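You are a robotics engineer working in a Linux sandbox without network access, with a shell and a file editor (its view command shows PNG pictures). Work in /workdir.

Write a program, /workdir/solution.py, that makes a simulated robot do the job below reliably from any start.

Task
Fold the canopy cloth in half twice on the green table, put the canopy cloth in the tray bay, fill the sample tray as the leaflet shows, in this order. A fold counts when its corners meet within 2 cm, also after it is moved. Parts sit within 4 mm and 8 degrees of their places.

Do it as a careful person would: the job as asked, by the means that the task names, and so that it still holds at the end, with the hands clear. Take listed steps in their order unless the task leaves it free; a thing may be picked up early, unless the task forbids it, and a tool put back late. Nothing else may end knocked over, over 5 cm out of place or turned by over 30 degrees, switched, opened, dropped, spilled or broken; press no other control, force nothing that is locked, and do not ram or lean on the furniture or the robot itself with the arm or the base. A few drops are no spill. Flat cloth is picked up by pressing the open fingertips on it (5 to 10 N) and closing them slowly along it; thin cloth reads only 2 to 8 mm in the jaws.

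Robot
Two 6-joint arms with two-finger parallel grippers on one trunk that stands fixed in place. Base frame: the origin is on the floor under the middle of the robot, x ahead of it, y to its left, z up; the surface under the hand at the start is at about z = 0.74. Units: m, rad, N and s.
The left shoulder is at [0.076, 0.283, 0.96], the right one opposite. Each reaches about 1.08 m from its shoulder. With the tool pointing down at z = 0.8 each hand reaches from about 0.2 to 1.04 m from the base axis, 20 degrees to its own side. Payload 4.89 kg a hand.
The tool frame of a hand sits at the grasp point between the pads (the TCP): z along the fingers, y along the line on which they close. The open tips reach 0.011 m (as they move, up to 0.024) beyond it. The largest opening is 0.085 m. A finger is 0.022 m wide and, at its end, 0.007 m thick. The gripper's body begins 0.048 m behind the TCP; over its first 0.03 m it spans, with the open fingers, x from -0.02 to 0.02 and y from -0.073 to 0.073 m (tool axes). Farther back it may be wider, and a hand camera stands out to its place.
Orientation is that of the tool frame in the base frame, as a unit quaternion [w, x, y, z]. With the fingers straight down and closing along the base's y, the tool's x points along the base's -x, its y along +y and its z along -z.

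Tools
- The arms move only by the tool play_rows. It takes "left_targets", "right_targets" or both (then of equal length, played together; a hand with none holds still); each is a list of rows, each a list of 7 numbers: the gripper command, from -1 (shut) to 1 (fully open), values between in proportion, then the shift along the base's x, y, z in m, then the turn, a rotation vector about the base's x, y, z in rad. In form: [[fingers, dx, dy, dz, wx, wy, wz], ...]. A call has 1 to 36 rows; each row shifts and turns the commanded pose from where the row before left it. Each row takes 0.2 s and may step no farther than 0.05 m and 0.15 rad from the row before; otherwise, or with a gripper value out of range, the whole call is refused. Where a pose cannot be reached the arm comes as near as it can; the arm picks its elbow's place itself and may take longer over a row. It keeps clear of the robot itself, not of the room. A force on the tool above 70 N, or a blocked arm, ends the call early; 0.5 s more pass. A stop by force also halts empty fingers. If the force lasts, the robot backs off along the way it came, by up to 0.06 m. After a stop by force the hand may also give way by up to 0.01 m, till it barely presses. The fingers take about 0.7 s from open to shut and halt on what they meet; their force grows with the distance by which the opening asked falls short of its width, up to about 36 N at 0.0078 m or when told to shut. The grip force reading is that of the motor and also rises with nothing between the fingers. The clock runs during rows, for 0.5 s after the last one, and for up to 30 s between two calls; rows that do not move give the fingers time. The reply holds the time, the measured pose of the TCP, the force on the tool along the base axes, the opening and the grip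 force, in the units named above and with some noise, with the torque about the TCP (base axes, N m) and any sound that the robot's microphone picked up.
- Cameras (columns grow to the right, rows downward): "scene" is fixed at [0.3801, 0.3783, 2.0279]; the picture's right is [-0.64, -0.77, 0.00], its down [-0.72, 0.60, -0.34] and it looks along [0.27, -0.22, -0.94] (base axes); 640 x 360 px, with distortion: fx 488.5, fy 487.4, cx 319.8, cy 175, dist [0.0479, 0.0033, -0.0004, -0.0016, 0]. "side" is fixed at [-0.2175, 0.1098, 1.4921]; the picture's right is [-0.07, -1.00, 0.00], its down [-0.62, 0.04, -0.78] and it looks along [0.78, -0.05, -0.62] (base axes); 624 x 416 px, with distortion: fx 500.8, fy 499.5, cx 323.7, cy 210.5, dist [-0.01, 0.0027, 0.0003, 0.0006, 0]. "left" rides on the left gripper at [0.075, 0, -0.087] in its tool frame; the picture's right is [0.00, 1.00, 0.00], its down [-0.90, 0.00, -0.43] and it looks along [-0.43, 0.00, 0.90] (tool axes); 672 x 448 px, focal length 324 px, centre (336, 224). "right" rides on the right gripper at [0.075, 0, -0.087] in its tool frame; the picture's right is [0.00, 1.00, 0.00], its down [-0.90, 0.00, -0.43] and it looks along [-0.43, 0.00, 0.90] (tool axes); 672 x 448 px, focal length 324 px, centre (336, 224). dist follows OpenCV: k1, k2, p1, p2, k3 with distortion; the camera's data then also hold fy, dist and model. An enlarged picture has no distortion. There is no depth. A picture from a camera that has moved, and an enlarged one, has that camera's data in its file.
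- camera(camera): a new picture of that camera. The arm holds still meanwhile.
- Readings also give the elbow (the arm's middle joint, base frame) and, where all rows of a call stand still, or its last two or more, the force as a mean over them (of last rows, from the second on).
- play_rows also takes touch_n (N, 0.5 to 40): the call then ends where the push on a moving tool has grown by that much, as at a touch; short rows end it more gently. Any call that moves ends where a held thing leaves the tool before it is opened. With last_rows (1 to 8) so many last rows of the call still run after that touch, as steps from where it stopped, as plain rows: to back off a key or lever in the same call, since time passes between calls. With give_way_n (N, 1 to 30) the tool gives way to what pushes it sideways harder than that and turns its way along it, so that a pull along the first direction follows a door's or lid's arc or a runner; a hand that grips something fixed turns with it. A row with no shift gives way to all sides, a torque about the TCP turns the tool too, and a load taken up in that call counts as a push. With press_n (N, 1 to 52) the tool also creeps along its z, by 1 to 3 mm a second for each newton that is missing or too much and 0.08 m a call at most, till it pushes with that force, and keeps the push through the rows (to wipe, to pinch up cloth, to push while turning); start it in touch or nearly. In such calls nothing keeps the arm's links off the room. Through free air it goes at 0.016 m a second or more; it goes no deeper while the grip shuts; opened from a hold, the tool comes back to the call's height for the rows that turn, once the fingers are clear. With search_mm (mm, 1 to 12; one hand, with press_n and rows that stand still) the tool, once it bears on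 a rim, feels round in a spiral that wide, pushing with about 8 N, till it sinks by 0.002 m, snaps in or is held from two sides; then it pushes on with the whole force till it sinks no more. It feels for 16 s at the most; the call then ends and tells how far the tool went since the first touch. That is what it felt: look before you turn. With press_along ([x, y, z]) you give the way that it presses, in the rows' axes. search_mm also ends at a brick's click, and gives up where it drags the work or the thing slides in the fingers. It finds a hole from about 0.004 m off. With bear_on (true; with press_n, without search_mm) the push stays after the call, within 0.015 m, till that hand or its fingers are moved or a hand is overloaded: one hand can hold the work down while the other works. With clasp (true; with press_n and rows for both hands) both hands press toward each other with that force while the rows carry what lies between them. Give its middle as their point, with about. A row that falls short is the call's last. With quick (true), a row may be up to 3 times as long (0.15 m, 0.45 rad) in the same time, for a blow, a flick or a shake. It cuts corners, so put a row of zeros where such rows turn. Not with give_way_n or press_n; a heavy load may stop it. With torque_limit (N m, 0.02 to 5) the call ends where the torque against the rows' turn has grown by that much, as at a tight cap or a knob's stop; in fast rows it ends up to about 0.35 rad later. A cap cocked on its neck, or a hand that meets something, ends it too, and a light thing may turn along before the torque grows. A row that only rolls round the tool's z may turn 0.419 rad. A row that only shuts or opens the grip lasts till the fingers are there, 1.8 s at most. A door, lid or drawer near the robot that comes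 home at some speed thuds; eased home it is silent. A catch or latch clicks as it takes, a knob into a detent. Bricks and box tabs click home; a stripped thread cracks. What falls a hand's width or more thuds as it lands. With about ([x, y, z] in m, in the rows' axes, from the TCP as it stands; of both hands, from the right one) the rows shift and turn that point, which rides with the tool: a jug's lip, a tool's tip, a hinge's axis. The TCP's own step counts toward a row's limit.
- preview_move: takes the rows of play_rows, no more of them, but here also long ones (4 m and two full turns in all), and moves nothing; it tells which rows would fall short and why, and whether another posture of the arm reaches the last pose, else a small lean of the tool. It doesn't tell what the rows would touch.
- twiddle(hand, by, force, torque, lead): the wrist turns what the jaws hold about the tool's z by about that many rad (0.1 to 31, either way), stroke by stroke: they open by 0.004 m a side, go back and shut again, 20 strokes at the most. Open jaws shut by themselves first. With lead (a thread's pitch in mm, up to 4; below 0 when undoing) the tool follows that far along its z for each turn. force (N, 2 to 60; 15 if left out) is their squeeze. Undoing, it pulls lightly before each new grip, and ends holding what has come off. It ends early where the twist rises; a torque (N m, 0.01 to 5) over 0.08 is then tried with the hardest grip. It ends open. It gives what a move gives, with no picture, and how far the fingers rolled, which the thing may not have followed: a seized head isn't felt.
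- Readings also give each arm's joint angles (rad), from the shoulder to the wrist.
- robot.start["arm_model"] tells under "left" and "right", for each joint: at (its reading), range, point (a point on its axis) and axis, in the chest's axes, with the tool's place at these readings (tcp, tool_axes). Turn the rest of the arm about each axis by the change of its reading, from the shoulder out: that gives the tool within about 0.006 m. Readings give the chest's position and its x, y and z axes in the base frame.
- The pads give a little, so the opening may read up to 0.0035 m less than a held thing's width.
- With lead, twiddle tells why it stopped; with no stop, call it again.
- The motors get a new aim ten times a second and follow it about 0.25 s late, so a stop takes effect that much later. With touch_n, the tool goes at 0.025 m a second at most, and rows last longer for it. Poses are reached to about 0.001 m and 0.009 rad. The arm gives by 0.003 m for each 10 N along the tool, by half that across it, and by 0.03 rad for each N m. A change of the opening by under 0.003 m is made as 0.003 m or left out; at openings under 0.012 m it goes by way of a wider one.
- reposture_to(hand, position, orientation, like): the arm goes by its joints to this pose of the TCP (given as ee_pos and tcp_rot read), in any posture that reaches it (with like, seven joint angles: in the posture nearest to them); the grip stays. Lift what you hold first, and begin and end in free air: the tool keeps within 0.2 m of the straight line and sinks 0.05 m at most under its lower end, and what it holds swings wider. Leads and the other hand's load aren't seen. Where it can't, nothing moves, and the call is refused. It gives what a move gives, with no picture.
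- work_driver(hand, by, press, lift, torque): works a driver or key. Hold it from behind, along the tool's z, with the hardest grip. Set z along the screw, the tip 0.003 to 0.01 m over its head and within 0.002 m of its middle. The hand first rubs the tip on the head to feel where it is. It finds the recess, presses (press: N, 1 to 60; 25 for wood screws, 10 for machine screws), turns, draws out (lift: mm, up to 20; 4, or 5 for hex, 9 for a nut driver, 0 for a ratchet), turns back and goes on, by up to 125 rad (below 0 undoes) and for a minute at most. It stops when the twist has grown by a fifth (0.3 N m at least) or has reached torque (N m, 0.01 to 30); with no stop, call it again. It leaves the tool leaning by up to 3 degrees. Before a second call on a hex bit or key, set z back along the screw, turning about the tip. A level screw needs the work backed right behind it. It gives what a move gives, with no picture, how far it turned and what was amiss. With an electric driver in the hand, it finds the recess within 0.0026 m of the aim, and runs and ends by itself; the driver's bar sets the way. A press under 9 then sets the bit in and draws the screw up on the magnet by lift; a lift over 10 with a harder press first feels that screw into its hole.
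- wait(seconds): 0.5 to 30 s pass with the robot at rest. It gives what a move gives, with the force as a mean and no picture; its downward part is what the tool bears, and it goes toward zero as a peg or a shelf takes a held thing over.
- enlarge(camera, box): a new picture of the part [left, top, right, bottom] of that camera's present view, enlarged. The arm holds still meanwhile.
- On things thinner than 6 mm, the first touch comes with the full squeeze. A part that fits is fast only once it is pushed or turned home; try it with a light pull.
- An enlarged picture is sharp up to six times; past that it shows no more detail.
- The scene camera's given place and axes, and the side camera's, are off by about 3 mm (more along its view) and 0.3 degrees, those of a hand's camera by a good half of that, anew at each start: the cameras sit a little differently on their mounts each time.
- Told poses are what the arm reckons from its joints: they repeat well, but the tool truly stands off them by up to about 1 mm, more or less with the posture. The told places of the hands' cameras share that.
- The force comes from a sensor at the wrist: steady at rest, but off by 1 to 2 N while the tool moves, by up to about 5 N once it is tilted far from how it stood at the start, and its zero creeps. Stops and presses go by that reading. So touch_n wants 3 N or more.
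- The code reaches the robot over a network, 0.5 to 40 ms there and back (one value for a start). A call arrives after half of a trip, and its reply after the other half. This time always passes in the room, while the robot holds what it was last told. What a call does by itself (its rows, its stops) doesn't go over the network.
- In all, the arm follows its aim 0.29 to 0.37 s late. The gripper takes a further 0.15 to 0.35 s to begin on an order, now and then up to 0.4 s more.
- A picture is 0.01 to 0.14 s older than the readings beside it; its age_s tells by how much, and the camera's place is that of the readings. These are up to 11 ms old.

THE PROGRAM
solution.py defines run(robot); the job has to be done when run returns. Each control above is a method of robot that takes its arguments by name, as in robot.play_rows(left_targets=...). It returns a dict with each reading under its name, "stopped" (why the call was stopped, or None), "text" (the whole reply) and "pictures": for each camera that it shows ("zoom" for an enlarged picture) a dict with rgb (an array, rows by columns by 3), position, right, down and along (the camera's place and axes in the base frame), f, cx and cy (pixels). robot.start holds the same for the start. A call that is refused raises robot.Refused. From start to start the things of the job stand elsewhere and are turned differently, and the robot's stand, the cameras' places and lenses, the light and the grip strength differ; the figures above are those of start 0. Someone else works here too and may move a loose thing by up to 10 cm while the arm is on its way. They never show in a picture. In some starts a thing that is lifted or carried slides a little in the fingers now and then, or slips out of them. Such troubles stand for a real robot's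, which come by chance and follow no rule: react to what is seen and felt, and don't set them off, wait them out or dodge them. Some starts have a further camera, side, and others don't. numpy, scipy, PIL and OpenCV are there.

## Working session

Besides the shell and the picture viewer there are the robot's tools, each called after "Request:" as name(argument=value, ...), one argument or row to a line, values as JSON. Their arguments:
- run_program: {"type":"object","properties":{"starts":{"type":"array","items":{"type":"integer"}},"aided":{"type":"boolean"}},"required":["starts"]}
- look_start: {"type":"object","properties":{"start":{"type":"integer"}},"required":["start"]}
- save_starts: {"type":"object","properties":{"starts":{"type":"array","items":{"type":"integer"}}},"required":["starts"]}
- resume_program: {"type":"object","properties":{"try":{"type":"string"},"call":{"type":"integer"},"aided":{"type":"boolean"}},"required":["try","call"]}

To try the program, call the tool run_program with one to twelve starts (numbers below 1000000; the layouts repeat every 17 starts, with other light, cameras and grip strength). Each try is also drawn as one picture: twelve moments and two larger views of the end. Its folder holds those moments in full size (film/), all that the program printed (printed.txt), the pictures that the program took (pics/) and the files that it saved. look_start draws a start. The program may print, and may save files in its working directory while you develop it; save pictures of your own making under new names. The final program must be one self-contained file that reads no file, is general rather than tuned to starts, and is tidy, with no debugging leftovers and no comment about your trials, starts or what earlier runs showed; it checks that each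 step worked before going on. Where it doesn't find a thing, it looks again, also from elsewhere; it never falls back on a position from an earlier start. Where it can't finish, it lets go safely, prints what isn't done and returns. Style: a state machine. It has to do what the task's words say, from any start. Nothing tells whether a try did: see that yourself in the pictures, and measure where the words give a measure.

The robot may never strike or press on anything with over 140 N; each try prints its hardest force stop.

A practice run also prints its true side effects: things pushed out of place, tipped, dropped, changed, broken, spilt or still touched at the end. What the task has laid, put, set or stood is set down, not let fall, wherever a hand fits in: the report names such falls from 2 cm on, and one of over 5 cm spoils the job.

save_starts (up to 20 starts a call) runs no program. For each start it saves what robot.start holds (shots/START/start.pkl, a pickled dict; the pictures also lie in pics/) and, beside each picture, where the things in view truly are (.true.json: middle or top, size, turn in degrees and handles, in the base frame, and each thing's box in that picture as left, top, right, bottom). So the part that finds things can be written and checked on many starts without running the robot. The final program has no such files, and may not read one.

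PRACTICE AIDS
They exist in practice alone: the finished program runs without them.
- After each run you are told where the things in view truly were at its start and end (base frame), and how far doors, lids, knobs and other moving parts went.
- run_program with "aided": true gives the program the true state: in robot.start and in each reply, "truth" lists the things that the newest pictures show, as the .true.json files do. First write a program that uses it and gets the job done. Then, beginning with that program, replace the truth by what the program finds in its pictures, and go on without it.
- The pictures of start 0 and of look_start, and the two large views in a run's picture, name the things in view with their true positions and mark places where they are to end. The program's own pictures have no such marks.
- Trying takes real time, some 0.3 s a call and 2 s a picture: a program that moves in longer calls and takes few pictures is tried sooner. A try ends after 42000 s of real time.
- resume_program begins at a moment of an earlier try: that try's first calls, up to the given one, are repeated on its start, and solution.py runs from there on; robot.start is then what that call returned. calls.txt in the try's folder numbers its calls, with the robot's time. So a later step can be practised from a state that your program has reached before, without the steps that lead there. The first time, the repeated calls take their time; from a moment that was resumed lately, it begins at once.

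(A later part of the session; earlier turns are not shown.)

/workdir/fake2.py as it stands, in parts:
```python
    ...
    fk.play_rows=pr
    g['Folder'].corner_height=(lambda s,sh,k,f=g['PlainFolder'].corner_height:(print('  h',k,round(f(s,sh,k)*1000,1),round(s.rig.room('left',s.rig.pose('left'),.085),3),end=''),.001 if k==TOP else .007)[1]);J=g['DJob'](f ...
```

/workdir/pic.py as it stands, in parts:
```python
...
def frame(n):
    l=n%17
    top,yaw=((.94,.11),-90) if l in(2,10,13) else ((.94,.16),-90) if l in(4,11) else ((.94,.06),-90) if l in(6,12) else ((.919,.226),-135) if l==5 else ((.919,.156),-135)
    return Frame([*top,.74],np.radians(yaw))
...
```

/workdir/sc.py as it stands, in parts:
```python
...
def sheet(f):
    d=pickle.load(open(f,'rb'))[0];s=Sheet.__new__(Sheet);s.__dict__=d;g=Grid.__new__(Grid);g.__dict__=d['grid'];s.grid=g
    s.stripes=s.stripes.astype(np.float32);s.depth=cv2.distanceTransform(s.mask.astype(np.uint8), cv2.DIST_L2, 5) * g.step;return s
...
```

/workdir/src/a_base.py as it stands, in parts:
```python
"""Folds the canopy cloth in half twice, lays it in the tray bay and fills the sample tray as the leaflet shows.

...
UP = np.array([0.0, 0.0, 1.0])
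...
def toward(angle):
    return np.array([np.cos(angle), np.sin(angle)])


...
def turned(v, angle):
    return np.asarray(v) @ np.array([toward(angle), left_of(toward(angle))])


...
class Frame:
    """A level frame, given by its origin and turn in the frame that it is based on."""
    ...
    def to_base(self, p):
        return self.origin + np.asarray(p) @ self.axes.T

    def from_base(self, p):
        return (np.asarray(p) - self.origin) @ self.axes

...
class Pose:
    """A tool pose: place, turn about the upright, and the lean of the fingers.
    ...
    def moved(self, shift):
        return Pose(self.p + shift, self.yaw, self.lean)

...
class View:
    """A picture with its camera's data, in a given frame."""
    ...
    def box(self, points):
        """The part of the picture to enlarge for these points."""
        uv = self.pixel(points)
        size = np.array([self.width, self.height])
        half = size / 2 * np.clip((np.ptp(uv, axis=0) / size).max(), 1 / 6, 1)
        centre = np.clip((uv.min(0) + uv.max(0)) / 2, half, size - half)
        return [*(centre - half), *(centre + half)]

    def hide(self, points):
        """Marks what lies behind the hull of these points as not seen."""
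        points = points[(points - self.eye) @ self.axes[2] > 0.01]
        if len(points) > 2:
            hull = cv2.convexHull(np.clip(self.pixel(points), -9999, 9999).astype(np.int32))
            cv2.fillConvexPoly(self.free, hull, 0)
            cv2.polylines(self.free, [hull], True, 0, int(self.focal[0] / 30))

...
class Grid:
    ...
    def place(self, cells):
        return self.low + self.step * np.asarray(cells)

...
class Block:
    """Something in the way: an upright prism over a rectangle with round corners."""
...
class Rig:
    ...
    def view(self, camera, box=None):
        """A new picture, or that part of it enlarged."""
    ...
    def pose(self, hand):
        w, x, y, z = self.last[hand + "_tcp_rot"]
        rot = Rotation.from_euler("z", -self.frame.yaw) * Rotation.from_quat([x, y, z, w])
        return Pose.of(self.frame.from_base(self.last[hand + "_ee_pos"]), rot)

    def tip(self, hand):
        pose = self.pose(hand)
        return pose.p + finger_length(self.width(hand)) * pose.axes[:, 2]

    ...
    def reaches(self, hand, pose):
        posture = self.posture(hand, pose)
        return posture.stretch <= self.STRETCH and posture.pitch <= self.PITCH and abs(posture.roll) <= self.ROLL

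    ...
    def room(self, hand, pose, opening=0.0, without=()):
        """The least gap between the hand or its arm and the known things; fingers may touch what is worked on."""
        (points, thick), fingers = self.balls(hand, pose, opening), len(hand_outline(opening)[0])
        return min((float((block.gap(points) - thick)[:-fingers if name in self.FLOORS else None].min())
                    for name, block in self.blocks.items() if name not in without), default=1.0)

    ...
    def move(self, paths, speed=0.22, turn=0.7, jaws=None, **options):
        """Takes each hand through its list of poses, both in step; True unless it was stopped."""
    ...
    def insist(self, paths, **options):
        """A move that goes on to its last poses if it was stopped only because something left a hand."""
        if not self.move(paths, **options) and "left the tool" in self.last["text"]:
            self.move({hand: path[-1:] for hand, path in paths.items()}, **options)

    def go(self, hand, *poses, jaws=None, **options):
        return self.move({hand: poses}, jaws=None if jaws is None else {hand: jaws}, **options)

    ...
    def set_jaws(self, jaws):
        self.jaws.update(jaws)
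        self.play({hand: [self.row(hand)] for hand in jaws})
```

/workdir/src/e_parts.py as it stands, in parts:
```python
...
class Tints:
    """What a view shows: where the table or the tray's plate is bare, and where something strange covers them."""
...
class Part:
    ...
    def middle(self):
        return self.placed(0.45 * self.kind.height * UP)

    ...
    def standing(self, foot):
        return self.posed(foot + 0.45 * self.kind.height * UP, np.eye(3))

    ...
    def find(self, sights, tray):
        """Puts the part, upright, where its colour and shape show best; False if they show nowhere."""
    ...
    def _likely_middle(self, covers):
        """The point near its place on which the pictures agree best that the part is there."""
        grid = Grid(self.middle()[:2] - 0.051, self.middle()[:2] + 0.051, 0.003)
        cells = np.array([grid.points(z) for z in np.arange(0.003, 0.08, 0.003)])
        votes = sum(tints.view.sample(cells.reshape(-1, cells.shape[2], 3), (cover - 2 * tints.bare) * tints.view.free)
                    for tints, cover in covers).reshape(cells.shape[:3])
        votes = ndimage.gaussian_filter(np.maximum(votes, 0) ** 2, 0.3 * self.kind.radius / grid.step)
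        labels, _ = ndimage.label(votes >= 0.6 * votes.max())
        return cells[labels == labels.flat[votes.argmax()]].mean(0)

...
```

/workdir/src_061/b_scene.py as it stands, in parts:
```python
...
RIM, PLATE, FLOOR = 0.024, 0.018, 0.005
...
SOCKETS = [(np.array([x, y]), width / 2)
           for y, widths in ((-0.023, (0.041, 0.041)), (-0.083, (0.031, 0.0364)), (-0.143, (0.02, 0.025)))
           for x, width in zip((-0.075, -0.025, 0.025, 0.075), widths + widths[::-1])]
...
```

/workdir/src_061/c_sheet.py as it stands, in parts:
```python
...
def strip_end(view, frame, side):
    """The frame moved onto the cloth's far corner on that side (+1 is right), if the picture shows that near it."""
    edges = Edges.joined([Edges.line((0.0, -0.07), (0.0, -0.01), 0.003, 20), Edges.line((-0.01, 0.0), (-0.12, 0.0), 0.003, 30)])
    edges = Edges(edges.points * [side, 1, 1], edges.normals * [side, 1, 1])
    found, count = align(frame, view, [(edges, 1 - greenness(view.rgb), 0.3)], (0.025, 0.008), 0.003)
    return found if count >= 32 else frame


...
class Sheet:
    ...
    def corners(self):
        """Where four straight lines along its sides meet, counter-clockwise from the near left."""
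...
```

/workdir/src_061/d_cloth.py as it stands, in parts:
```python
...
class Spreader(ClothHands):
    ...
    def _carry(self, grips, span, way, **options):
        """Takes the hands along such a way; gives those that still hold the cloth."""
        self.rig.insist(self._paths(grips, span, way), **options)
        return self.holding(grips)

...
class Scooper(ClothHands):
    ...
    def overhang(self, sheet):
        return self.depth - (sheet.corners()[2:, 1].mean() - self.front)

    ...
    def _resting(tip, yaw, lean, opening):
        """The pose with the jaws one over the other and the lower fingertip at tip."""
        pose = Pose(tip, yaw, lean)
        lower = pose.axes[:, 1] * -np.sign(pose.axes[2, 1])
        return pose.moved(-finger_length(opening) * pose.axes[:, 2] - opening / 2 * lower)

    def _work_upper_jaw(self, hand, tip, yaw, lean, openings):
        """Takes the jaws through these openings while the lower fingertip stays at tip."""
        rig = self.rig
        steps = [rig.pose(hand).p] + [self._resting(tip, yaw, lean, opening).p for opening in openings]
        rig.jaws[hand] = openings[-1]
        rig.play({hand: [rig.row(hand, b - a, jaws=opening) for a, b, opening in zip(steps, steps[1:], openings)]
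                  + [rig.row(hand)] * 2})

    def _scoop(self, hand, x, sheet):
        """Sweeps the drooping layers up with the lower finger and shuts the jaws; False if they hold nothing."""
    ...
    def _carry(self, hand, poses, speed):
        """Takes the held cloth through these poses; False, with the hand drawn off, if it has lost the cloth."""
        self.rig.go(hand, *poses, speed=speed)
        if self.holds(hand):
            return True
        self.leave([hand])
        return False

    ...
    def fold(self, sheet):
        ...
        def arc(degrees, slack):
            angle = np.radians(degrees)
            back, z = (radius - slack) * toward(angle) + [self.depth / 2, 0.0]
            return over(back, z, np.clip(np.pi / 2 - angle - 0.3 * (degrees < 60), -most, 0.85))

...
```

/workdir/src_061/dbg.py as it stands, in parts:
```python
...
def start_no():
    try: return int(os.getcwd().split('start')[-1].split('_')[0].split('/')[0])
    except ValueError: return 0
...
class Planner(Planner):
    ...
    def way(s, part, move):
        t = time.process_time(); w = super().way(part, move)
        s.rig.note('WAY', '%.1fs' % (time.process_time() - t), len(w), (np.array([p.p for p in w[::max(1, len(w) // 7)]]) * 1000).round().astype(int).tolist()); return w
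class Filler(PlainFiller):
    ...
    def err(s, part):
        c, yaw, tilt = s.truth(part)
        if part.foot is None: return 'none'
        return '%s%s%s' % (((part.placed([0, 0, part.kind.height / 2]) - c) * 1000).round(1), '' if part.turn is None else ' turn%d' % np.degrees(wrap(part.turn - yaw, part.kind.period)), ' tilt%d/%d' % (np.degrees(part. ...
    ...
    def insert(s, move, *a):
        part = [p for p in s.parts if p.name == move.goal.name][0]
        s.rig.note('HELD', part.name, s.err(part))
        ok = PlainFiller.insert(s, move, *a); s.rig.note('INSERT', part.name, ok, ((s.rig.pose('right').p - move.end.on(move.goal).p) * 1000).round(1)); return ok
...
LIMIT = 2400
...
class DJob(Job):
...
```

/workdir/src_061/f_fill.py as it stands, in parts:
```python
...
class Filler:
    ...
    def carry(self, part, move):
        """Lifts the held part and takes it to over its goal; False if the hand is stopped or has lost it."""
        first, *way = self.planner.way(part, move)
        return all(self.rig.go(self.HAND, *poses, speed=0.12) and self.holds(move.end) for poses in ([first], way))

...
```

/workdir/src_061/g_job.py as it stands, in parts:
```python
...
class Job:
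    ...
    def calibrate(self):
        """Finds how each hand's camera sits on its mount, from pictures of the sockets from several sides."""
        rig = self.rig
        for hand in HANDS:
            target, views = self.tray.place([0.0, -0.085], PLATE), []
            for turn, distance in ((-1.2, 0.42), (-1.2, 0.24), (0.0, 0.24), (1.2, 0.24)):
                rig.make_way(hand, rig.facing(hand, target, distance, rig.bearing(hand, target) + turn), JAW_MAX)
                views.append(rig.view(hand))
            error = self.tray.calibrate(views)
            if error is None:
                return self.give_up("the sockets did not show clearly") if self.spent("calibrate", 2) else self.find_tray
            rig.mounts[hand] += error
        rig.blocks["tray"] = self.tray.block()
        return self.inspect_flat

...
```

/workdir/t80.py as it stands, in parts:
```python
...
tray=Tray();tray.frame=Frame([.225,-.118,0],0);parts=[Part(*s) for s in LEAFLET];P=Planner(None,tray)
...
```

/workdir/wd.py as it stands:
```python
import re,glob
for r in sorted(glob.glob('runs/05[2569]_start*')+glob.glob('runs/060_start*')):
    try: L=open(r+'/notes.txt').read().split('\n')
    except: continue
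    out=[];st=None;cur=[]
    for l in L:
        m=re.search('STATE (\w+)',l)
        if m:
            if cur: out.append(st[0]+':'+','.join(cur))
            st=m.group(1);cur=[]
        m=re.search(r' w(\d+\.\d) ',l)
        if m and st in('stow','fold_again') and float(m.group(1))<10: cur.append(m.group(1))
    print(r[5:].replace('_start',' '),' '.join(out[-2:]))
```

```bash
cd /workdir; cat > t82.py <<'E'
from t80 import *
for t in S: t.view.hide(np.array([[x,y,0] for x in (-.2,.62) for y in (.085,.6)]))
print(part.find(S,tray),part.foot,part.doubtful)
part.not_at=[part.middle()];print(part.find(S,tray),part.foot,part.doubtful)
E
python t82.py
cat > src/x_exp62.py <<'E'
COMB = {'W': (12, 22, 26, 11, 4, 0), 'N': (8, 12, 15, 11, 4, 0), 'H': (4, 6, 8, 6, 2, 0), 'Z': (0,) * 6}
PLAN = [(3, 'WN'), (14, 'NH'), (24, 'HZ'), (3, 'NW'), (14, 'HN'), (24, 'ZH')]
def peek(J, tag, end):
    rig = J.rig; v = View(rig.robot.start['pictures']['scene'], rig.frame); p = end.origin + [-J.scooper.side * .07, -.07, 0]
    rig.view('scene', v.box(np.array([[p[0] + a, p[1] + b, z] for a in (-.1, .1) for b in (-.1, .1) for z in (0, 0.03)])))
    J.data.append(dict(tag=tag, n=rig.n, C=rig.corners(), tip=rig.tip('left'), end=end.origin, side=J.scooper.side)); pickle.dump(J.data, open('data.pkl', 'wb'))
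def trial(J, off, names):
    s = J.scooper; rig, hand, sheet, side = J.rig, 'left', J.sheet, s.side; corners = sheet.corners()
    x, held = corners[:2, 0].mean() + off / 1000 * side, s.overhang(sheet) - s.GAP
    if not s._scoop(hand, x, sheet): return
    home = rig.pose(hand); tip0 = rig.tip(hand)
    near, far = corners[[1, 2] if side > 0 else [0, 3]]
    to_corner, radius = abs(near[0] - x) + 0.001, s.depth / 2 - held
    end = Frame([far[0], s.front + 0.008 + s.depth / 2, 0.0], 0.0)
    def over(back, z, lean, aside=0.0):
        return s._resting(end.to_base([side * (aside - to_corner), -back, z]), s.YAW + end.yaw, turned([0.0, lean], end.yaw), 0.0)
    def arc(degrees, slack):
        angle = np.radians(degrees); back, z = (radius - slack) * toward(angle) + [s.depth / 2, 0.0]
        return over(back, z, np.clip(np.pi / 2 - angle - 0.3 * (degrees < 60), -most, 0.85))
    most = next((lean for lean in np.arange(0.9, 0.3, -0.05) if rig.reaches(hand, over(held, 0.011, -lean - 0.04))), 0.3)
    s._carry(hand, [arc(14, 0.0)], 0.08)
    for name in names:
        if not s._carry(hand, [arc(k, 0.004) for k in (25, 45, 70, 90)], 0.1): return
        end = strip_end(rig.view(hand), end, side); peek(J, (off, name, 'up'), end)
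        P = [over(held + b, z, -min(l, most), a / 1000) for (b, z, l, _), a in zip(s.LANDING, COMB[name])]
        if not (s._carry(hand, P[:3], 0.08) and s._carry(hand, P[3:], 0.05)): return
        peek(J, (off, name, 'down'), end)
        if not s._carry(hand, [arc(k, 0.009) for k in (150, 130, 110)] + [arc(k, .004) for k in (90, 70, 45, 25)], 0.12): return
    rig.go(hand, arc(14, 0.0), home.moved([0, -0.004, 0.002]), speed=0.08)
    s._work_upper_jaw(hand, tip0 + [0, -0.006, 0], s.YAW, (0.0, s.FLAT), [0.015, 0.03, 0.05])
    rig.insist({hand: [s._resting(tip0 + [0, -b, z], s.YAW, (0.0, l), 0.05) for b, z, l in ((0.06, 0.0, 1.15), (0.06, 0.1, 0.8))]})
class XJob(DJob):
    def fold_again(s):
        if s.rig.last['time'] > 1450: return None
        s.k += 1; trial(s, *PLAN[(s.k + start_no()) % 6]); s.tries['edge'] = 0; s.scooper.swings = 0
        return s.inspect_edge
    def leeway(s): return 1.15 + 0.3 * s.tries['turn over']
def drops(J):
    F = J.filler; rig = J.rig; rng = np.random.default_rng(start_no()); carry = F.carry; todo = [4, 4, 4, 5, 6, 8, 11, 4, 4, 4, 4, 4, 4, 4, 4]; armed = []
    def dropping(part, move):
        if part not in armed: return carry(part, move)
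        armed.clear(); goal = part.standing(J.tray.place(SOCKETS[rng.choice([5, 6])][0] + rng.uniform(-.012, .012, 2), FLOOR))
        first, *way = F.planner.way(part, move._replace(goal=goal))
        rig.go('right', first, speed=0.12); rig.go('right', *way, speed=0.12); p = rig.pose('right')
        for _ in range(20):
            q = Pose(p.p + 0.005 * UP, p.yaw, rng.choice([-1, 1]) * rng.uniform(0.3, 0.8) * toward(p.yaw))
            if rig.reaches('right', q) and rig.room('right', q, 0.05, [part.name]) > 0.005: rig.go('right', q); break
        rig.set_jaws({'right': part.kind.width + 0.02}); rig.log.append('DROP'); return False
    F.carry = dropping; nxt = J.next_part; parts = F.parts[:]; cur = []
    def next_part():
        if all(p.seated for p in parts[:4] + cur):
            if cur: rig.log.append('DONE ' + F.err(cur[0]).replace(' ', '_'))
            if rig.last['time'] > 1300 or not todo: return J.finish
            part = parts[todo.pop(0)]; cur[:] = armed[:] = [part]; J.tries.clear(); J.tries['survey'] = 1
            if part.seated: part.seated = False; J.tray.open.add(part.socket)
            F.parts.remove(part); F.parts.insert(4, part)
        return nxt() if rig.last['time'] < 1450 else J.finish
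    J.next_part = next_part
    if start_no() % 2: todo[:] = [4] * 20
def run(robot):
    global LIMIT; LIMIT = 1400
    if start_no() in (977, 971):
        J = DJob(robot); J.run(stop=('inspect_flat',))
        C = J.rig.frame.from_base(J.rig.T['canopy cloth']['corners'])[:, :2]
        J.rig.blocks['cloth'] = Block((C.min(0) + C.max(0)) / 2, np.ptp(C, axis=0) + 0.02, 0.04)
        init = Tints.__init__
        Tints.__init__ = lambda s, view, tray, things=(): init(s, view, tray, list(things) + [J.rig.blocks['cloth']])
        drops(J); return J.run(J.survey)
    J = XJob(robot); J.k = 0; J.data = []; J.run()
E
./build.sh a_base.py b_scene.py c_sheet.py d_cloth.py e_parts.py f_fill.py g_job.py dbg.py x_exp62.py; cat fake2.py | cut -c1-200 | head -60; sed -n '/def spent/,+3p;' src/g_job.py >/dev/null; grep -n "hist.append({" src/dbg.py | cut -c190-600
```

```text
True [ 0.224 -0.116  0.   ]
True [ 0.24  -0.175  0.005] True
True [ 0.243 -0.214  0.005] True
# dry run with a rendered flat scene: python3 fake2.py START...
from fake import *
g={};exec(compile(open('/workdir/solution.py').read(),'solution.py','exec'),g)
FLAW=os.environ.get("FLAW");K1=os.environ.get("K1");TOP=int(os.environ.get('TOP',3));os.chdir('/workdir/tmp')
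for n in map(int,sys.argv[1:]):
    F=g['Frame'](*table(n));TF=g['Frame']([.225,-.118,0],0);box=[None]
    def render(d):
        v=g['View'](d,F);u=np.stack(np.meshgrid(np.arange(672),np.arange(448)),-1);ins=g['inside'];P=v.ground(u);im=np.zeros((448,672,3),np.uint8)+70
        im[ins(P,(1.2,.68))]=(110,150,105);im[ins(P,(.42,.3),(.11,.26))]=220
        Q=TF.from_base(v.ground(u,.018));im[ins(Q,(.212,.37))]=(60,63,72);im[ins(Q,(.2,.182),(0,-.0875))]=130
        for c,r in g['SOCKETS']: im[np.linalg.norm(Q[...,:2]-c,axis=-1)<r]=50
        now=getattr(J,'now','')
        sc=J.scooper
        c,sz={'inspect_strip':((-.05,-.26),(.28,.14)),'inspect_edge':(sc.goal(),(.14,sc.depth)),'fold_again':(sc.goal(),(.14,sc.depth)),'stow':(sc.goal(),(.14,sc.depth)),'inspect_packet':((sc.x,-.26),
        m=ins(P,sz,c)
        if now=='choose_fold' and K1 and v.eye[0]<-.05: m=ins(v.ground(u,.006),sz,c)
        if sz[0]==.28 and sz[1]==.28 and FLAW and not J.tries["turn over"] and now=='inspect_flat': m&=np.abs(P[...,:2]-c).sum(-1)<.255
        im[m]=(35,50,120);im[m&(np.abs((P[...,:2]-c+np.array(sz)/2-.022+.028)%.056-.028)<.006).any(-1)]=(70,115,175);return cv2.GaussianBlur(im,(0,0),.7)
    fk=Fake(n,render);fk.st['left_width']=fk.st['right_width']=.085
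    old=fk.play_rows
    def pr(**k):
        r=old(**k)
        for h in ('left','right'):
            fk.st[h+'_width']=r[h+'_width']=max(r[h+'_width'],.004)
            if h+'_targets' in k:
                J.rig.last=r;p=J.rig.pose(h)
                if J.rig.frame.yaw and not J.rig.reaches(h,p): print('   unreachable',J.now,h,p.p,np.array(J.rig.posture(h,p)[:3]))
        if J.rig.frame.yaw:
            a=J.rig.apart({h:J.rig.pose(h) for h in ('left','right')})
            if a<.03: print('   apart',J.now,round(a,3),J.rig.tip('left').round(2))
        return r
    fk.play_rows=pr
    g['Folder'].corner_height=(lambda s,sh,k,f=g['PlainFolder'].corner_height:(print('  h',k,round(f(s,sh,k)*1000,1),round(s.rig.room('left',s.rig.pose('left'),.085),3),end=''),.001 if k==TOP else .00
s.hist.append({'bring_to_edge': 'e ', 'smooth': s.due and 'erbo'[s.due[0][0]] + str(s.due[0][1]), 'centre': 'c ', 'square_up': 'SQ%d' % (s.skew() * 1000 if s.now == 'square_up' else 0), 'turn_over': 'FLIP', 'choose_fold': '', 'sight_part': '.', 'pick_part': 'p', 'seat_part': 'S', 'set_part_down': 'A', 'next_part': '', 'carry_part': '', 'check_seat': '', 'count_part': '|', 'examine_part': 'E', 'release_part':
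```

```bash
cd /workdir; sed -i 's/if s.rig.last\[.time.\] > 1450: return None/if s.rig.last["time"] > 1450 or s.k >= int(os.environ.get("KMAX", 18)): return None/' src/x_exp62.py; ./build.sh a_base.py b_scene.py c_sheet.py d_cloth.py e_parts.py f_fill.py g_job.py dbg.py x_exp62.py; KMAX=3 timeout 500 python fake2.py 1 2>&1 | tail -8 | cut -c1-400
```

```text
start 1
  h 1 0.0 0.156  h 3 0.5 0.1560.66 s 0.66 s 0.99/2,1,0,2 P2 0.99/2,1,1,1 fold_once 0.50 B1.0,1.5 e 0.49 fold_again 0.24 pat_packet 0.25 B0.8 e 0.24 stow 0.25 B1.3
245 s 138 calls {'tray': [0.12, -0.3]}
```

```bash
cd /workdir; grep -n "DJob" fake2.py | cut -c1-250; sed "s/g\['DJob'\](fk)/g['XJob'](fk);J.k=0;J.data=[]/" fake2.py > fake5.py; KMAX=4 timeout 500 python fake5.py 1 10 2>&1 | tail -12 | cut -c1-400
```

```text
33:    g['Folder'].corner_height=(lambda s,sh,k,f=g['PlainFolder'].corner_height:(print('  h',k,round(f(s,sh,k)*1000,1),round(s.rig.room('left',s.rig.pose('left'),.085),3),end=''),.001 if k==TOP else .007)[1]);J=g['DJob'](fk);J.rig.T={};print('start'
start 1
  h 1 0.0 0.156  h 3 0.5 0.1560.66 s 0.66 s 0.99/2,1,0,2 P2 0.99/2,1,1,1 fold_once 0.50 B1.0,1.5 e 0.49 fold_again 0.49 fold_again 0.49 fold_again 0.49 fold_again 0.49 fold_again
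Stopped, as None. Not done: fold the cloth in half twice; put the cloth in the tray bay; set the red handle in its socket; set the black handle in its socket; set the blue handle in its socket; set the yellow handle in its socket; set the black runner in its socket; set the white runner in its socket; set the brown knob in its socket; set the pink knob in its socket; set the brown ferrule in its s
343 s 192 calls {'tray': [0.12, -0.3]}
start 10
   unreachable spread right [ 0.044 -0.044  0.03 ] [ 0.981  2.008 -0.4  ]
   unreachable spread right [ 0.044 -0.044  0.05 ] [ 0.982  1.979 -0.4  ]
  h 1 0.1 0.134  h 3 0.2 0.1430.66 s 0.66 s 0.99/1,1,1,1 P2 0.99/2,1,1,2 fold_once 0.50 B1.1,1.4 e 0.49 fold_again 0.49 fold_again 0.49 fold_again 0.49 fold_again 0.49 fold_again
Stopped, as None. Not done: fold the cloth in half twice; put the cloth in the tray bay; set the red handle in its socket; set the black handle in its socket; set the blue handle in its socket; set the yellow handle in its socket; set the black runner in its socket; set the white runner in its socket; set the brown knob in its socket; set the pink knob in its socket; set the brown ferrule in its s
346 s 194 calls {'tray': [0.12, -0.3]}
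```

Request:
run_program(
  starts=[969,952,970,936,953,945,962,976,958,955,971,977],
  aided=true,
)

```text
start 969: the program ran to its end; ended at 572 s after 293 calls; force stops 0; side effects: sc cloth on the floor; picture: runs/062_start969/film.png
truly, at the start (base frame, m): canopy cloth middle [0.931, 0.224, 0.753], its own corners [[0.91, 0.359, 0.752], [0.917, 0.258, 0.741], [0.978, 0.168, 0.741], [1.018, 0.222, 0.75]], 32% lying open; green table top [0.919, 0.156, 0.74], turned -135.0 degrees; tray bay top [0.742, 0.015, 0.745], turned -135.0 degrees; red sample handle middle [0.691, -0.185, 0.779], turned -102.0 degrees; black sample handle middle [0.507, -0.157, 0.779], turned 111.0 degrees; blue sample handle middle [0.427, -0.041, 0.779], turned 53.0 degrees; yellow sample handle middle [0.56, -0.097, 0.779], turned -43.0 degrees; black sample runner middle [0.375, 0.048, 0.762], turned 74.0 degrees; white sample runner middle [0.483, 0.016, 0.762], turned 166.0 degrees; brown sample knob middle [0.313, -0.018, 0.759], turned 105.0 degrees; pink sample knob middle [0.65, -0.121, 0.759], turned -32.0 degrees; brown sample ferrule middle [0.441, 0.044, 0.767], turned 25.0 degrees; gold sample ferrule middle [0.764, -0.296, 0.767], turned -16.0 degrees; silver sample finial middle [0.507, -0.034, 0.755], turned 59.0 degrees; teal sample finial middle [0.649, -0.273, 0.755], turned 65.0 degrees; sample tray middle [0.677, 0.08, 0.752], turned -135.0 degrees
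truly, at the end (base frame, m): canopy cloth middle [0.66, 0.415, 0.014], its own corners [[0.691, 0.413, 0.001], [0.725, 0.377, 0.017], [0.707, 0.518, 0.011], [0.69, 0.526, 0.001]], 23% lying open; green table top [0.919, 0.156, 0.74], turned -135.0 degrees; tray bay top [0.742, 0.015, 0.745], turned -135.0 degrees; red sample handle middle [0.691, -0.185, 0.779], turned -102.0 degrees; black sample handle middle [0.507, -0.157, 0.779], turned 111.0 degrees; blue sample handle middle [0.427, -0.041, 0.779], turned 53.0 degrees; yellow sample handle middle [0.56, -0.097, 0.779], turned -43.0 degrees; black sample runner middle [0.375, 0.048, 0.762], turned 74.0 degrees; white sample runner middle [0.483, 0.016, 0.762], turned 166.0 degrees; brown sample knob middle [0.313, -0.018, 0.759], turned 105.0 degrees; pink sample knob middle [0.65, -0.121, 0.759], turned -32.0 degrees; brown sample ferrule middle [0.441, 0.044, 0.767], turned 25.0 degrees; gold sample ferrule middle [0.764, -0.296, 0.767], turned -16.0 degrees; silver sample finial middle [0.507, -0.034, 0.755], turned 59.0 degrees; teal sample finial middle [0.649, -0.273, 0.755], turned 65.0 degrees; sample tray middle [0.677, 0.08, 0.752], turned -135.0 degrees
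0.32 s 0.36 P2 0.67 s 0.60 P2 0.99/2,6n,3,3 c 0.97/3,7n,3,4 P2 0.96/3,6n,11,6 e2 0.98/3,6n,4,5 h0=4.7(5) h2=2.6(2) fold_once 0.51 [6,7,284] B4.6,4.5 e 0.51 [7,9,277] fold_again 0.25 [9,11,200] e 0.49 [9,22,267] e 0.49 [9,22,269] fold_again 0.23 [8,18,202] e 0.50 [7,25,273] fold_again 0.23 [6,17,196] e 0.48 [11,31,268] e 0.50 [11,30,272] fold_again [21,52,154] finish
Stopped, as the cloth was not found. Not done: fold the cloth in half twice; put the cloth in the tray bay; set the red handle in its socket; set the black handle in its socket; set the blue handle in its socket; set the yellow handle in its socket; set the black runner in its socket; set the white runner in its socket; set the brown knob in its socket; set the pink knob in its socket; set the brown ferrule in its socket; set the gold ferrule in its socket; set the silver finial in its socket; set the teal finial in its socket.

start 952: the program ran to its end; ended at 759 s after 361 calls; force stops 0; side effects: sc cloth on the floor; picture: runs/062_start952/film.png
truly, at the start (base frame, m): canopy cloth middle [0.931, 0.224, 0.753], its own corners [[0.91, 0.359, 0.752], [0.917, 0.258, 0.741], [0.978, 0.168, 0.741], [1.018, 0.222, 0.75]], 32% lying open; green table top [0.919, 0.156, 0.74], turned -135.0 degrees; tray bay top [0.742, 0.015, 0.745], turned -135.0 degrees; red sample handle middle [0.691, -0.185, 0.779], turned -102.0 degrees; black sample handle middle [0.507, -0.157, 0.779], turned 111.0 degrees; blue sample handle middle [0.427, -0.041, 0.779], turned 53.0 degrees; yellow sample handle middle [0.56, -0.097, 0.779], turned -43.0 degrees; black sample runner middle [0.375, 0.048, 0.762], turned 74.0 degrees; white sample runner middle [0.483, 0.016, 0.762], turned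 166.0 degrees; brown sample knob middle [0.313, -0.018, 0.759], turned 105.0 degrees; pink sample knob middle [0.65, -0.121, 0.759], turned -32.0 degrees; brown sample ferrule middle [0.441, 0.044, 0.767], turned 25.0 degrees; gold sample ferrule middle [0.764, -0.296, 0.767], turned -16.0 degrees; silver sample finial middle [0.507, -0.034, 0.755], turned 59.0 degrees; teal sample finial middle [0.649, -0.273, 0.755], turned 65.0 degrees; sample tray middle [0.677, 0.08, 0.752], turned -135.0 degrees
truly, at the end (base frame, m): canopy cloth middle [0.683, 0.403, 0.013], its own corners [[0.739, 0.51, 0.003], [0.721, 0.489, 0.011], [0.601, 0.411, 0.001], [0.766, 0.377, 0.001]], 27% lying open; green table top [0.919, 0.156, 0.74], turned -135.0 degrees; tray bay top [0.742, 0.015, 0.745], turned -135.0 degrees; red sample handle middle [0.691, -0.185, 0.779], turned -102.0 degrees; black sample handle middle [0.507, -0.157, 0.779], turned 111.0 degrees; blue sample handle middle [0.427, -0.041, 0.779], turned 53.0 degrees; yellow sample handle middle [0.56, -0.097, 0.779], turned -43.0 degrees; black sample runner middle [0.375, 0.048, 0.762], turned 74.0 degrees; white sample runner middle [0.483, 0.016, 0.762], turned 166.0 degrees; brown sample knob middle [0.313, -0.018, 0.759], turned 105.0 degrees; pink sample knob middle [0.65, -0.121, 0.759], turned -32.0 degrees; brown sample ferrule middle [0.441, 0.044, 0.767], turned 25.0 degrees; gold sample ferrule middle [0.764, -0.296, 0.767], turned -16.0 degrees; silver sample finial middle [0.507, -0.034, 0.755], turned 59.0 degrees; teal sample finial middle [0.649, -0.273, 0.755], turned 65.0 degrees; sample tray middle [0.677, 0.08, 0.752], turned -135.0 degrees
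0.32 s 0.37 P2 0.73 s 0.59 s 0.56 P2 0.53 P2 0.40 s 0.39 s 0.40 P2 0.67 s 0.74 P2 0.93/7,4,40,9 s 0.68 P2 0.96/15,4,3,30 e0 0.96/6n,4,3,31 e3 0.96/6n,3,3,32 FLIP 0.62 [75,83,292] P2 0.99/2,1,6,11n e3 0.99/1,1,6,11n r3 0.99/2,1,7,10n e2 0.99/1,1,5,11n b3 0.96/2,1,4,13 o3 0.97/1,1,5,11n SQ-11 1.00/1,1,4,11n h0=6.1(6) h2=1.8(1) fold_once 0.50 [4,20,280] B8.8,2.6 e 0.50 [5,21,274] fold_again [29,121,170] finish
Stopped, as the cloth was not found. Not done: fold the cloth in half twice; put the cloth in the tray bay; set the red handle in its socket; set the black handle in its socket; set the blue handle in its socket; set the yellow handle in its socket; set the black runner in its socket; set the white runner in its socket; set the brown knob in its socket; set the pink knob in its socket; set the brown ferrule in its socket; set the gold ferrule in its socket; set the silver finial in its socket; set the teal finial in its socket.

start 970: the program ran to its end; ended at 865 s after 424 calls; force stops 0; side effects: sc cloth on the floor; picture: runs/062_start970/film.png
truly, at the start (base frame, m): canopy cloth middle [0.894, 0.279, 0.75], its own corners [[0.94, 0.423, 0.741], [0.911, 0.308, 0.741], [0.862, 0.171, 0.741], [0.956, 0.26, 0.741]], 37% lying open; green table top [0.919, 0.156, 0.74], turned -135.0 degrees; tray bay top [0.742, 0.015, 0.745], turned -135.0 degrees; red sample handle middle [0.708, -0.326, 0.779], turned 13.0 degrees; black sample handle middle [0.495, -0.184, 0.779], turned 140.0 degrees; blue sample handle middle [0.667, -0.123, 0.779], turned 35.0 degrees; yellow sample handle middle [0.576, -0.25, 0.779], turned 110.0 degrees; black sample runner middle [0.432, 0.114, 0.762], turned 174.0 degrees; white sample runner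 middle [0.371, -0.073, 0.762], turned -55.0 degrees; brown sample knob middle [0.557, -0.134, 0.759], turned -137.0 degrees; pink sample knob middle [0.467, 0.048, 0.759], turned -140.0 degrees; brown sample ferrule middle [0.621, -0.095, 0.767], turned -1.0 degrees; gold sample ferrule middle [0.402, 0.034, 0.767], turned 88.0 degrees; silver sample finial middle [0.547, 0.011, 0.755], turned 144.0 degrees; teal sample finial middle [0.522, -0.085, 0.755], turned -75.0 degrees; sample tray middle [0.677, 0.08, 0.752], turned -135.0 degrees
truly, at the end (base frame, m): canopy cloth middle [0.628, 0.396, 0.012], its own corners [[0.672, 0.367, 0.004], [0.675, 0.289, 0.001], [0.594, 0.313, 0.002], [0.565, 0.334, 0.012]], 24% lying open; green table top [0.919, 0.156, 0.74], turned -135.0 degrees; tray bay top [0.742, 0.015, 0.745], turned -135.0 degrees; red sample handle middle [0.708, -0.326, 0.779], turned 13.0 degrees; black sample handle middle [0.495, -0.184, 0.779], turned 140.0 degrees; blue sample handle middle [0.667, -0.123, 0.779], turned 35.0 degrees; yellow sample handle middle [0.576, -0.25, 0.779], turned 110.0 degrees; black sample runner middle [0.432, 0.114, 0.762], turned 174.0 degrees; white sample runner middle [0.371, -0.073, 0.762], turned -55.0 degrees; brown sample knob middle [0.557, -0.134, 0.759], turned -137.0 degrees; pink sample knob middle [0.467, 0.048, 0.759], turned -140.0 degrees; brown sample ferrule middle [0.621, -0.095, 0.767], turned -1.0 degrees; gold sample ferrule middle [0.402, 0.034, 0.767], turned 88.0 degrees; silver sample finial middle [0.547, 0.011, 0.755], turned 144.0 degrees; teal sample finial middle [0.522, -0.085, 0.755], turned -75.0 degrees; sample tray middle [0.677, 0.08, 0.752], turned -135.0 degrees
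0.37 P2 0.68 s 0.66 miss 0.66 P2 0.79 s 0.53 P2 0.91/5,3,5b,34 e3 0.92/5,3n,4b,36 FLIP 0.58 [69,72,268] P2 0.97/5,3,4,3 P2 0.96/8,3,15,3 e0 0.95/14,3,16,3 e2 0.95/14,3,10,3 r0 0.98/3,3,8,2 o2 0.98/3,3,6,3 h1=2.0(1) h3=4.8(3) fold_once 0.50 [4,4,283] B5.8,4.2 e 0.50 [4,5,284] fold_again 0.26 [2,8,200] e 0.49 [2,15,276] fold_again 0.25 [3,11,200] e 0.49 [1,16,276] fold_again 0.23 [1,11,201] e 0.49 [2,12,277] fold_again 0.22 [2,9,204] e 0.50 [3,12,277] fold_again [37,78,119] finish
Stopped, as the cloth was not found. Not done: fold the cloth in half twice; put the cloth in the tray bay; set the red handle in its socket; set the black handle in its socket; set the blue handle in its socket; set the yellow handle in its socket; set the black runner in its socket; set the white runner in its socket; set the brown knob in its socket; set the pink knob in its socket; set the brown ferrule in its socket; set the gold ferrule in its socket; set the silver finial in its socket; set the teal finial in its socket.

start 936: the program ran to its end; ended at 835 s after 398 calls; force stops 0; side effects: sc cloth on the floor; picture: runs/062_start936/film.png
truly, at the start (base frame, m): canopy cloth middle [0.894, 0.279, 0.75], its own corners [[0.94, 0.423, 0.741], [0.911, 0.308, 0.741], [0.862, 0.171, 0.741], [0.956, 0.26, 0.741]], 37% lying open; green table top [0.919, 0.156, 0.74], turned -135.0 degrees; tray bay top [0.742, 0.015, 0.745], turned -135.0 degrees; red sample handle middle [0.708, -0.326, 0.779], turned 13.0 degrees; black sample handle middle [0.495, -0.184, 0.779], turned 140.0 degrees; blue sample handle middle [0.667, -0.123, 0.779], turned 35.0 degrees; yellow sample handle middle [0.576, -0.25, 0.779], turned 110.0 degrees; black sample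 runner middle [0.432, 0.114, 0.762], turned 174.0 degrees; white sample runner middle [0.371, -0.073, 0.762], turned -55.0 degrees; brown sample knob middle [0.557, -0.134, 0.759], turned -137.0 degrees; pink sample knob middle [0.467, 0.048, 0.759], turned -140.0 degrees; brown sample ferrule middle [0.621, -0.095, 0.767], turned -1.0 degrees; gold sample ferrule middle [0.402, 0.034, 0.767], turned 88.0 degrees; silver sample finial middle [0.547, 0.011, 0.755], turned 144.0 degrees; teal sample finial middle [0.522, -0.085, 0.755], turned -75.0 degrees; sample tray middle [0.677, 0.08, 0.752], turned -135.0 degrees
truly, at the end (base frame, m): canopy cloth middle [0.619, 0.388, 0.012], its own corners [[0.572, 0.294, 0.001], [0.598, 0.326, 0.018], [0.54, 0.356, 0.001], [0.62, 0.35, 0.0]], 21% lying open; green table top [0.919, 0.156, 0.74], turned -135.0 degrees; tray bay top [0.742, 0.015, 0.745], turned -135.0 degrees; red sample handle middle [0.708, -0.326, 0.779], turned 13.0 degrees; black sample handle middle [0.495, -0.184, 0.779], turned 140.0 degrees; blue sample handle middle [0.667, -0.123, 0.779], turned 35.0 degrees; yellow sample handle middle [0.576, -0.25, 0.779], turned 110.0 degrees; black sample runner middle [0.432, 0.114, 0.762], turned 174.0 degrees; white sample runner middle [0.371, -0.073, 0.762], turned -55.0 degrees; brown sample knob middle [0.557, -0.134, 0.759], turned -137.0 degrees; pink sample knob middle [0.467, 0.048, 0.759], turned -140.0 degrees; brown sample ferrule middle [0.621, -0.095, 0.767], turned -1.0 degrees; gold sample ferrule middle [0.402, 0.034, 0.767], turned 88.0 degrees; silver sample finial middle [0.547, 0.011, 0.755], turned 144.0 degrees; teal sample finial middle [0.522, -0.085, 0.755], turned -75.0 degrees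; sample tray middle [0.677, 0.08, 0.752], turned -135.0 degrees
0.37 P2 0.64 s 0.59 P2 0.84/47,5,38n,31n s 0.60 P2 0.81 s 0.62 s 0.57 P2 1.01/5,2,3,1 h0=11.8(14) h2=1.5(1) h1=1.5(1) h3=14.3(14) FLIP 0.64 [79,84,299] P2 1.00/5,0,6,4 SQ-21 0.98/3,0,3,5 h0=2.5(1) h2=2.5(1) fold_once 0.51 [8,22,292] B10.8,6.7 undo_fold P1 0.32 s 0.33 P2 0.98/5b,0,3,3 c 0.97/6,2,3,3 SQ-17 1.00/4,0,1,3 SQ-6 1.00/4,1,1,2 h1=2.0(1) h3=2.1(1) fold_once 0.51 [5,5,286] B3.6,3.5 e 0.50 [4,11,287] e 0.50 [5,7,287] fold_again 0.28 [4,12,206] e 0.50 [6,17,284] fold_again [37,45,80] finish
Stopped, as the cloth was not found. Not done: fold the cloth in half twice; put the cloth in the tray bay; set the red handle in its socket; set the black handle in its socket; set the blue handle in its socket; set the yellow handle in its socket; set the black runner in its socket; set the white runner in its socket; set the brown knob in its socket; set the pink knob in its socket; set the brown ferrule in its socket; set the gold ferrule in its socket; set the silver finial in its socket; set the teal finial in its socket.

start 953: the program ran to its end; ended at 792 s after 384 calls; force stops 0; side effects: sc cloth on the floor; picture: runs/062_start953/film.png
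truly, at the start (base frame, m): canopy cloth middle [0.894, 0.279, 0.75], its own corners [[0.94, 0.423, 0.741], [0.911, 0.308, 0.741], [0.862, 0.171, 0.741], [0.956, 0.26, 0.741]], 37% lying open; green table top [0.919, 0.156, 0.74], turned -135.0 degrees; tray bay top [0.742, 0.015, 0.745], turned -135.0 degrees; red sample handle middle [0.708, -0.326, 0.779], turned 13.0 degrees; black sample handle middle [0.495, -0.184, 0.779], turned 140.0 degrees; blue sample handle middle [0.667, -0.123, 0.779], turned 35.0 degrees; yellow sample handle middle [0.576, -0.25, 0.779], turned 110.0 degrees; black sample runner middle [0.432, 0.114, 0.762], turned 174.0 degrees; white sample runner middle [0.371, -0.073, 0.762], turned -55.0 degrees; brown sample knob middle [0.557, -0.134, 0.759], turned -137.0 degrees; pink sample knob middle [0.467, 0.048, 0.759], turned -140.0 degrees; brown sample ferrule middle [0.621, -0.095, 0.767], turned -1.0 degrees; gold sample ferrule middle [0.402, 0.034, 0.767], turned 88.0 degrees; silver sample finial middle [0.547, 0.011, 0.755], turned 144.0 degrees; teal sample finial middle [0.522, -0.085, 0.755], turned -75.0 degrees; sample tray middle [0.677, 0.08, 0.752], turned -135.0 degrees
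truly, at the end (base frame, m): canopy cloth middle [0.72, 0.341, 0.011], its own corners [[0.81, 0.401, 0.001], [0.665, 0.413, 0.004], [0.686, 0.436, 0.001], [0.759, 0.388, 0.001]], 26% lying open; green table top [0.919, 0.156, 0.74], turned -135.0 degrees; tray bay top [0.742, 0.015, 0.745], turned -135.0 degrees; red sample handle middle [0.708, -0.326, 0.779], turned 13.0 degrees; black sample handle middle [0.495, -0.184, 0.779], turned 140.0 degrees; blue sample handle middle [0.667, -0.123, 0.779], turned 35.0 degrees; yellow sample handle middle [0.576, -0.25, 0.779], turned 110.0 degrees; black sample runner middle [0.432, 0.114, 0.762], turned 174.0 degrees; white sample runner middle [0.371, -0.073, 0.762], turned -55.0 degrees; brown sample knob middle [0.557, -0.134, 0.759], turned -137.0 degrees; pink sample knob middle [0.467, 0.048, 0.759], turned -140.0 degrees; brown sample ferrule middle [0.621, -0.095, 0.767], turned -1.0 degrees; gold sample ferrule middle [0.402, 0.034, 0.767], turned 88.0 degrees; silver sample finial middle [0.547, 0.011, 0.755], turned 144.0 degrees; teal sample finial middle [0.522, -0.085, 0.755], turned -75.0 degrees; sample tray middle [0.677, 0.08, 0.752], turned -135.0 degrees
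0.36 P2 0.58 s 0.57 s 0.50 P2 0.78 s 0.60 P2 0.94/6,1,42,4 s 0.76 P2 0.99/1,7,9,2 e1 1.00/2,2,8,1 e2 1.00/2,2,4,1 h1=6.3(6) h3=10.5(10) h0=1.6(1) h2=1.5(1) fold_once 0.51 [5,9,290] B2.8,2.4 e 0.50 [4,15,278] fold_again 0.24 [3,8,204] e 0.50 [5,20,277] fold_again 0.26 [4,8,205] e 0.51 [5,20,280] fold_again 0.24 [3,8,205] e 0.51 [5,21,281] fold_again 0.24 [5,7,205] e 0.50 [4,19,280] fold_again 0.26 [3,8,204] e 0.50 [6,19,280] fold_again [31,53,146] finish
Stopped, as the cloth was not found. Not done: fold the cloth in half twice; put the cloth in the tray bay; set the red handle in its socket; set the black handle in its socket; set the blue handle in its socket; set the yellow handle in its socket; set the black runner in its socket; set the white runner in its socket; set the brown knob in its socket; set the pink knob in its socket; set the brown ferrule in its socket; set the gold ferrule in its socket; set the silver finial in its socket; set the teal finial in its socket.

start 945: the program ran to its end; ended at 387 s after 197 calls; force stops 0; side effects: sc cloth on the floor; picture: runs/062_start945/film.png
truly, at the start (base frame, m): canopy cloth middle [0.903, 0.193, 0.753], its own corners [[0.789, 0.271, 0.752], [0.871, 0.213, 0.741], [0.988, 0.176, 0.741], [1.012, 0.239, 0.741]], 32% lying open; green table top [0.94, 0.11, 0.74], turned -90.0 degrees; tray bay top [0.914, -0.115, 0.745], turned -90.0 degrees; red sample handle middle [0.819, -0.395, 0.779], turned 138.0 degrees; black sample handle middle [0.967, -0.445, 0.779], turned -94.0 degrees; blue sample handle middle [0.989, -0.307, 0.779], turned -140.0 degrees; yellow sample handle middle [1.104, -0.302, 0.779], turned 36.0 degrees; black sample runner middle [0.731, -0.279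, 0.762], turned 95.0 degrees; white sample runner middle [0.615, -0.287, 0.762], turned 84.0 degrees; brown sample knob middle [0.692, -0.428, 0.759], turned -9.0 degrees; pink sample knob middle [0.906, -0.38, 0.759], turned 137.0 degrees; brown sample ferrule middle [0.907, -0.274, 0.767], turned 55.0 degrees; gold sample ferrule middle [0.759, -0.42, 0.767], turned -65.0 degrees; silver sample finial middle [0.702, -0.372, 0.755], turned -88.0 degrees; teal sample finial middle [0.638, -0.379, 0.755], turned -31.0 degrees
truly, at the end (base frame, m): canopy cloth middle [0.573, 0.139, 0.008], its own corners [[0.467, 0.143, 0.01], [0.621, 0.027, 0.004], [0.658, 0.018, 0.003], [0.534, 0.109, 0.001]], 36% lying open; green table top [0.94, 0.11, 0.74], turned -90.0 degrees; tray bay top [0.914, -0.115, 0.745], turned -90.0 degrees; red sample handle middle [0.819, -0.395, 0.779], turned 138.0 degrees; black sample handle middle [0.967, -0.445, 0.779], turned -94.0 degrees; blue sample handle middle [0.989, -0.307, 0.779], turned -140.0 degrees; yellow sample handle middle [1.104, -0.302, 0.779], turned 36.0 degrees; black sample runner middle [0.731, -0.279, 0.762], turned 95.0 degrees; white sample runner middle [0.615, -0.287, 0.762], turned 84.0 degrees; brown sample knob middle [0.692, -0.428, 0.759], turned -9.0 degrees; pink sample knob middle [0.906, -0.38, 0.759], turned 137.0 degrees; brown sample ferrule middle [0.907, -0.274, 0.767], turned 55.0 degrees; gold sample ferrule middle [0.759, -0.42, 0.767], turned -65.0 degrees; silver sample finial middle [0.702, -0.372, 0.755], turned -88.0 degrees; teal sample finial middle [0.638, -0.379, 0.755], turned -31.0 degrees
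0.31 s 0.36 P2 0.74 s 0.60 P2 0.94/12n,7b,22n,4 e0 0.95/13n,7,10n,4 e1 0.99/13n,2,2,3 r0 0.97/13n,2,4n,4 b0 0.97/11,2,3n,4 o0 0.98/11,2,4n,4 SQ10 1.01/11,2,2,3 h1=8.3(7) h3=3.0(1) fold_once 0.52 [12,14,286] B2.7,2.5 e 0.50 [12,15,277] fold_again [38,76,228] finish
Stopped, as the cloth was not found. Not done: fold the cloth in half twice; put the cloth in the tray bay; set the red handle in its socket; set the black handle in its socket; set the blue handle in its socket; set the yellow handle in its socket; set the black runner in its socket; set the white runner in its socket; set the brown knob in its socket; set the pink knob in its socket; set the brown ferrule in its socket; set the gold ferrule in its socket; set the silver finial in its socket; set the teal finial in its socket.

start 962: the program ran to its end; ended at 385 s after 198 calls; force stops 0; side effects: sc cloth on the floor; picture: runs/062_start962/film.png
truly, at the start (base frame, m): canopy cloth middle [0.903, 0.193, 0.753], its own corners [[0.789, 0.271, 0.752], [0.871, 0.213, 0.741], [0.988, 0.176, 0.741], [1.012, 0.239, 0.741]], 32% lying open; green table top [0.94, 0.11, 0.74], turned -90.0 degrees; tray bay top [0.914, -0.115, 0.745], turned -90.0 degrees; red sample handle middle [0.819, -0.395, 0.779], turned 138.0 degrees; black sample handle middle [0.967, -0.445, 0.779], turned -94.0 degrees; blue sample handle middle [0.989, -0.307, 0.779], turned -140.0 degrees; yellow sample handle middle [1.104, -0.302, 0.779], turned 36.0 degrees; black sample runner middle [0.731, -0.279, 0.762], turned 95.0 degrees; white sample runner middle [0.615, -0.287, 0.762], turned 84.0 degrees; brown sample knob middle [0.692, -0.428, 0.759], turned -9.0 degrees; pink sample knob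 middle [0.906, -0.38, 0.759], turned 137.0 degrees; brown sample ferrule middle [0.907, -0.274, 0.767], turned 55.0 degrees; gold sample ferrule middle [0.759, -0.42, 0.767], turned -65.0 degrees; silver sample finial middle [0.702, -0.372, 0.755], turned -88.0 degrees; teal sample finial middle [0.638, -0.379, 0.755], turned -31.0 degrees; sample tray middle [0.822, -0.115, 0.752], turned -90.0 degrees
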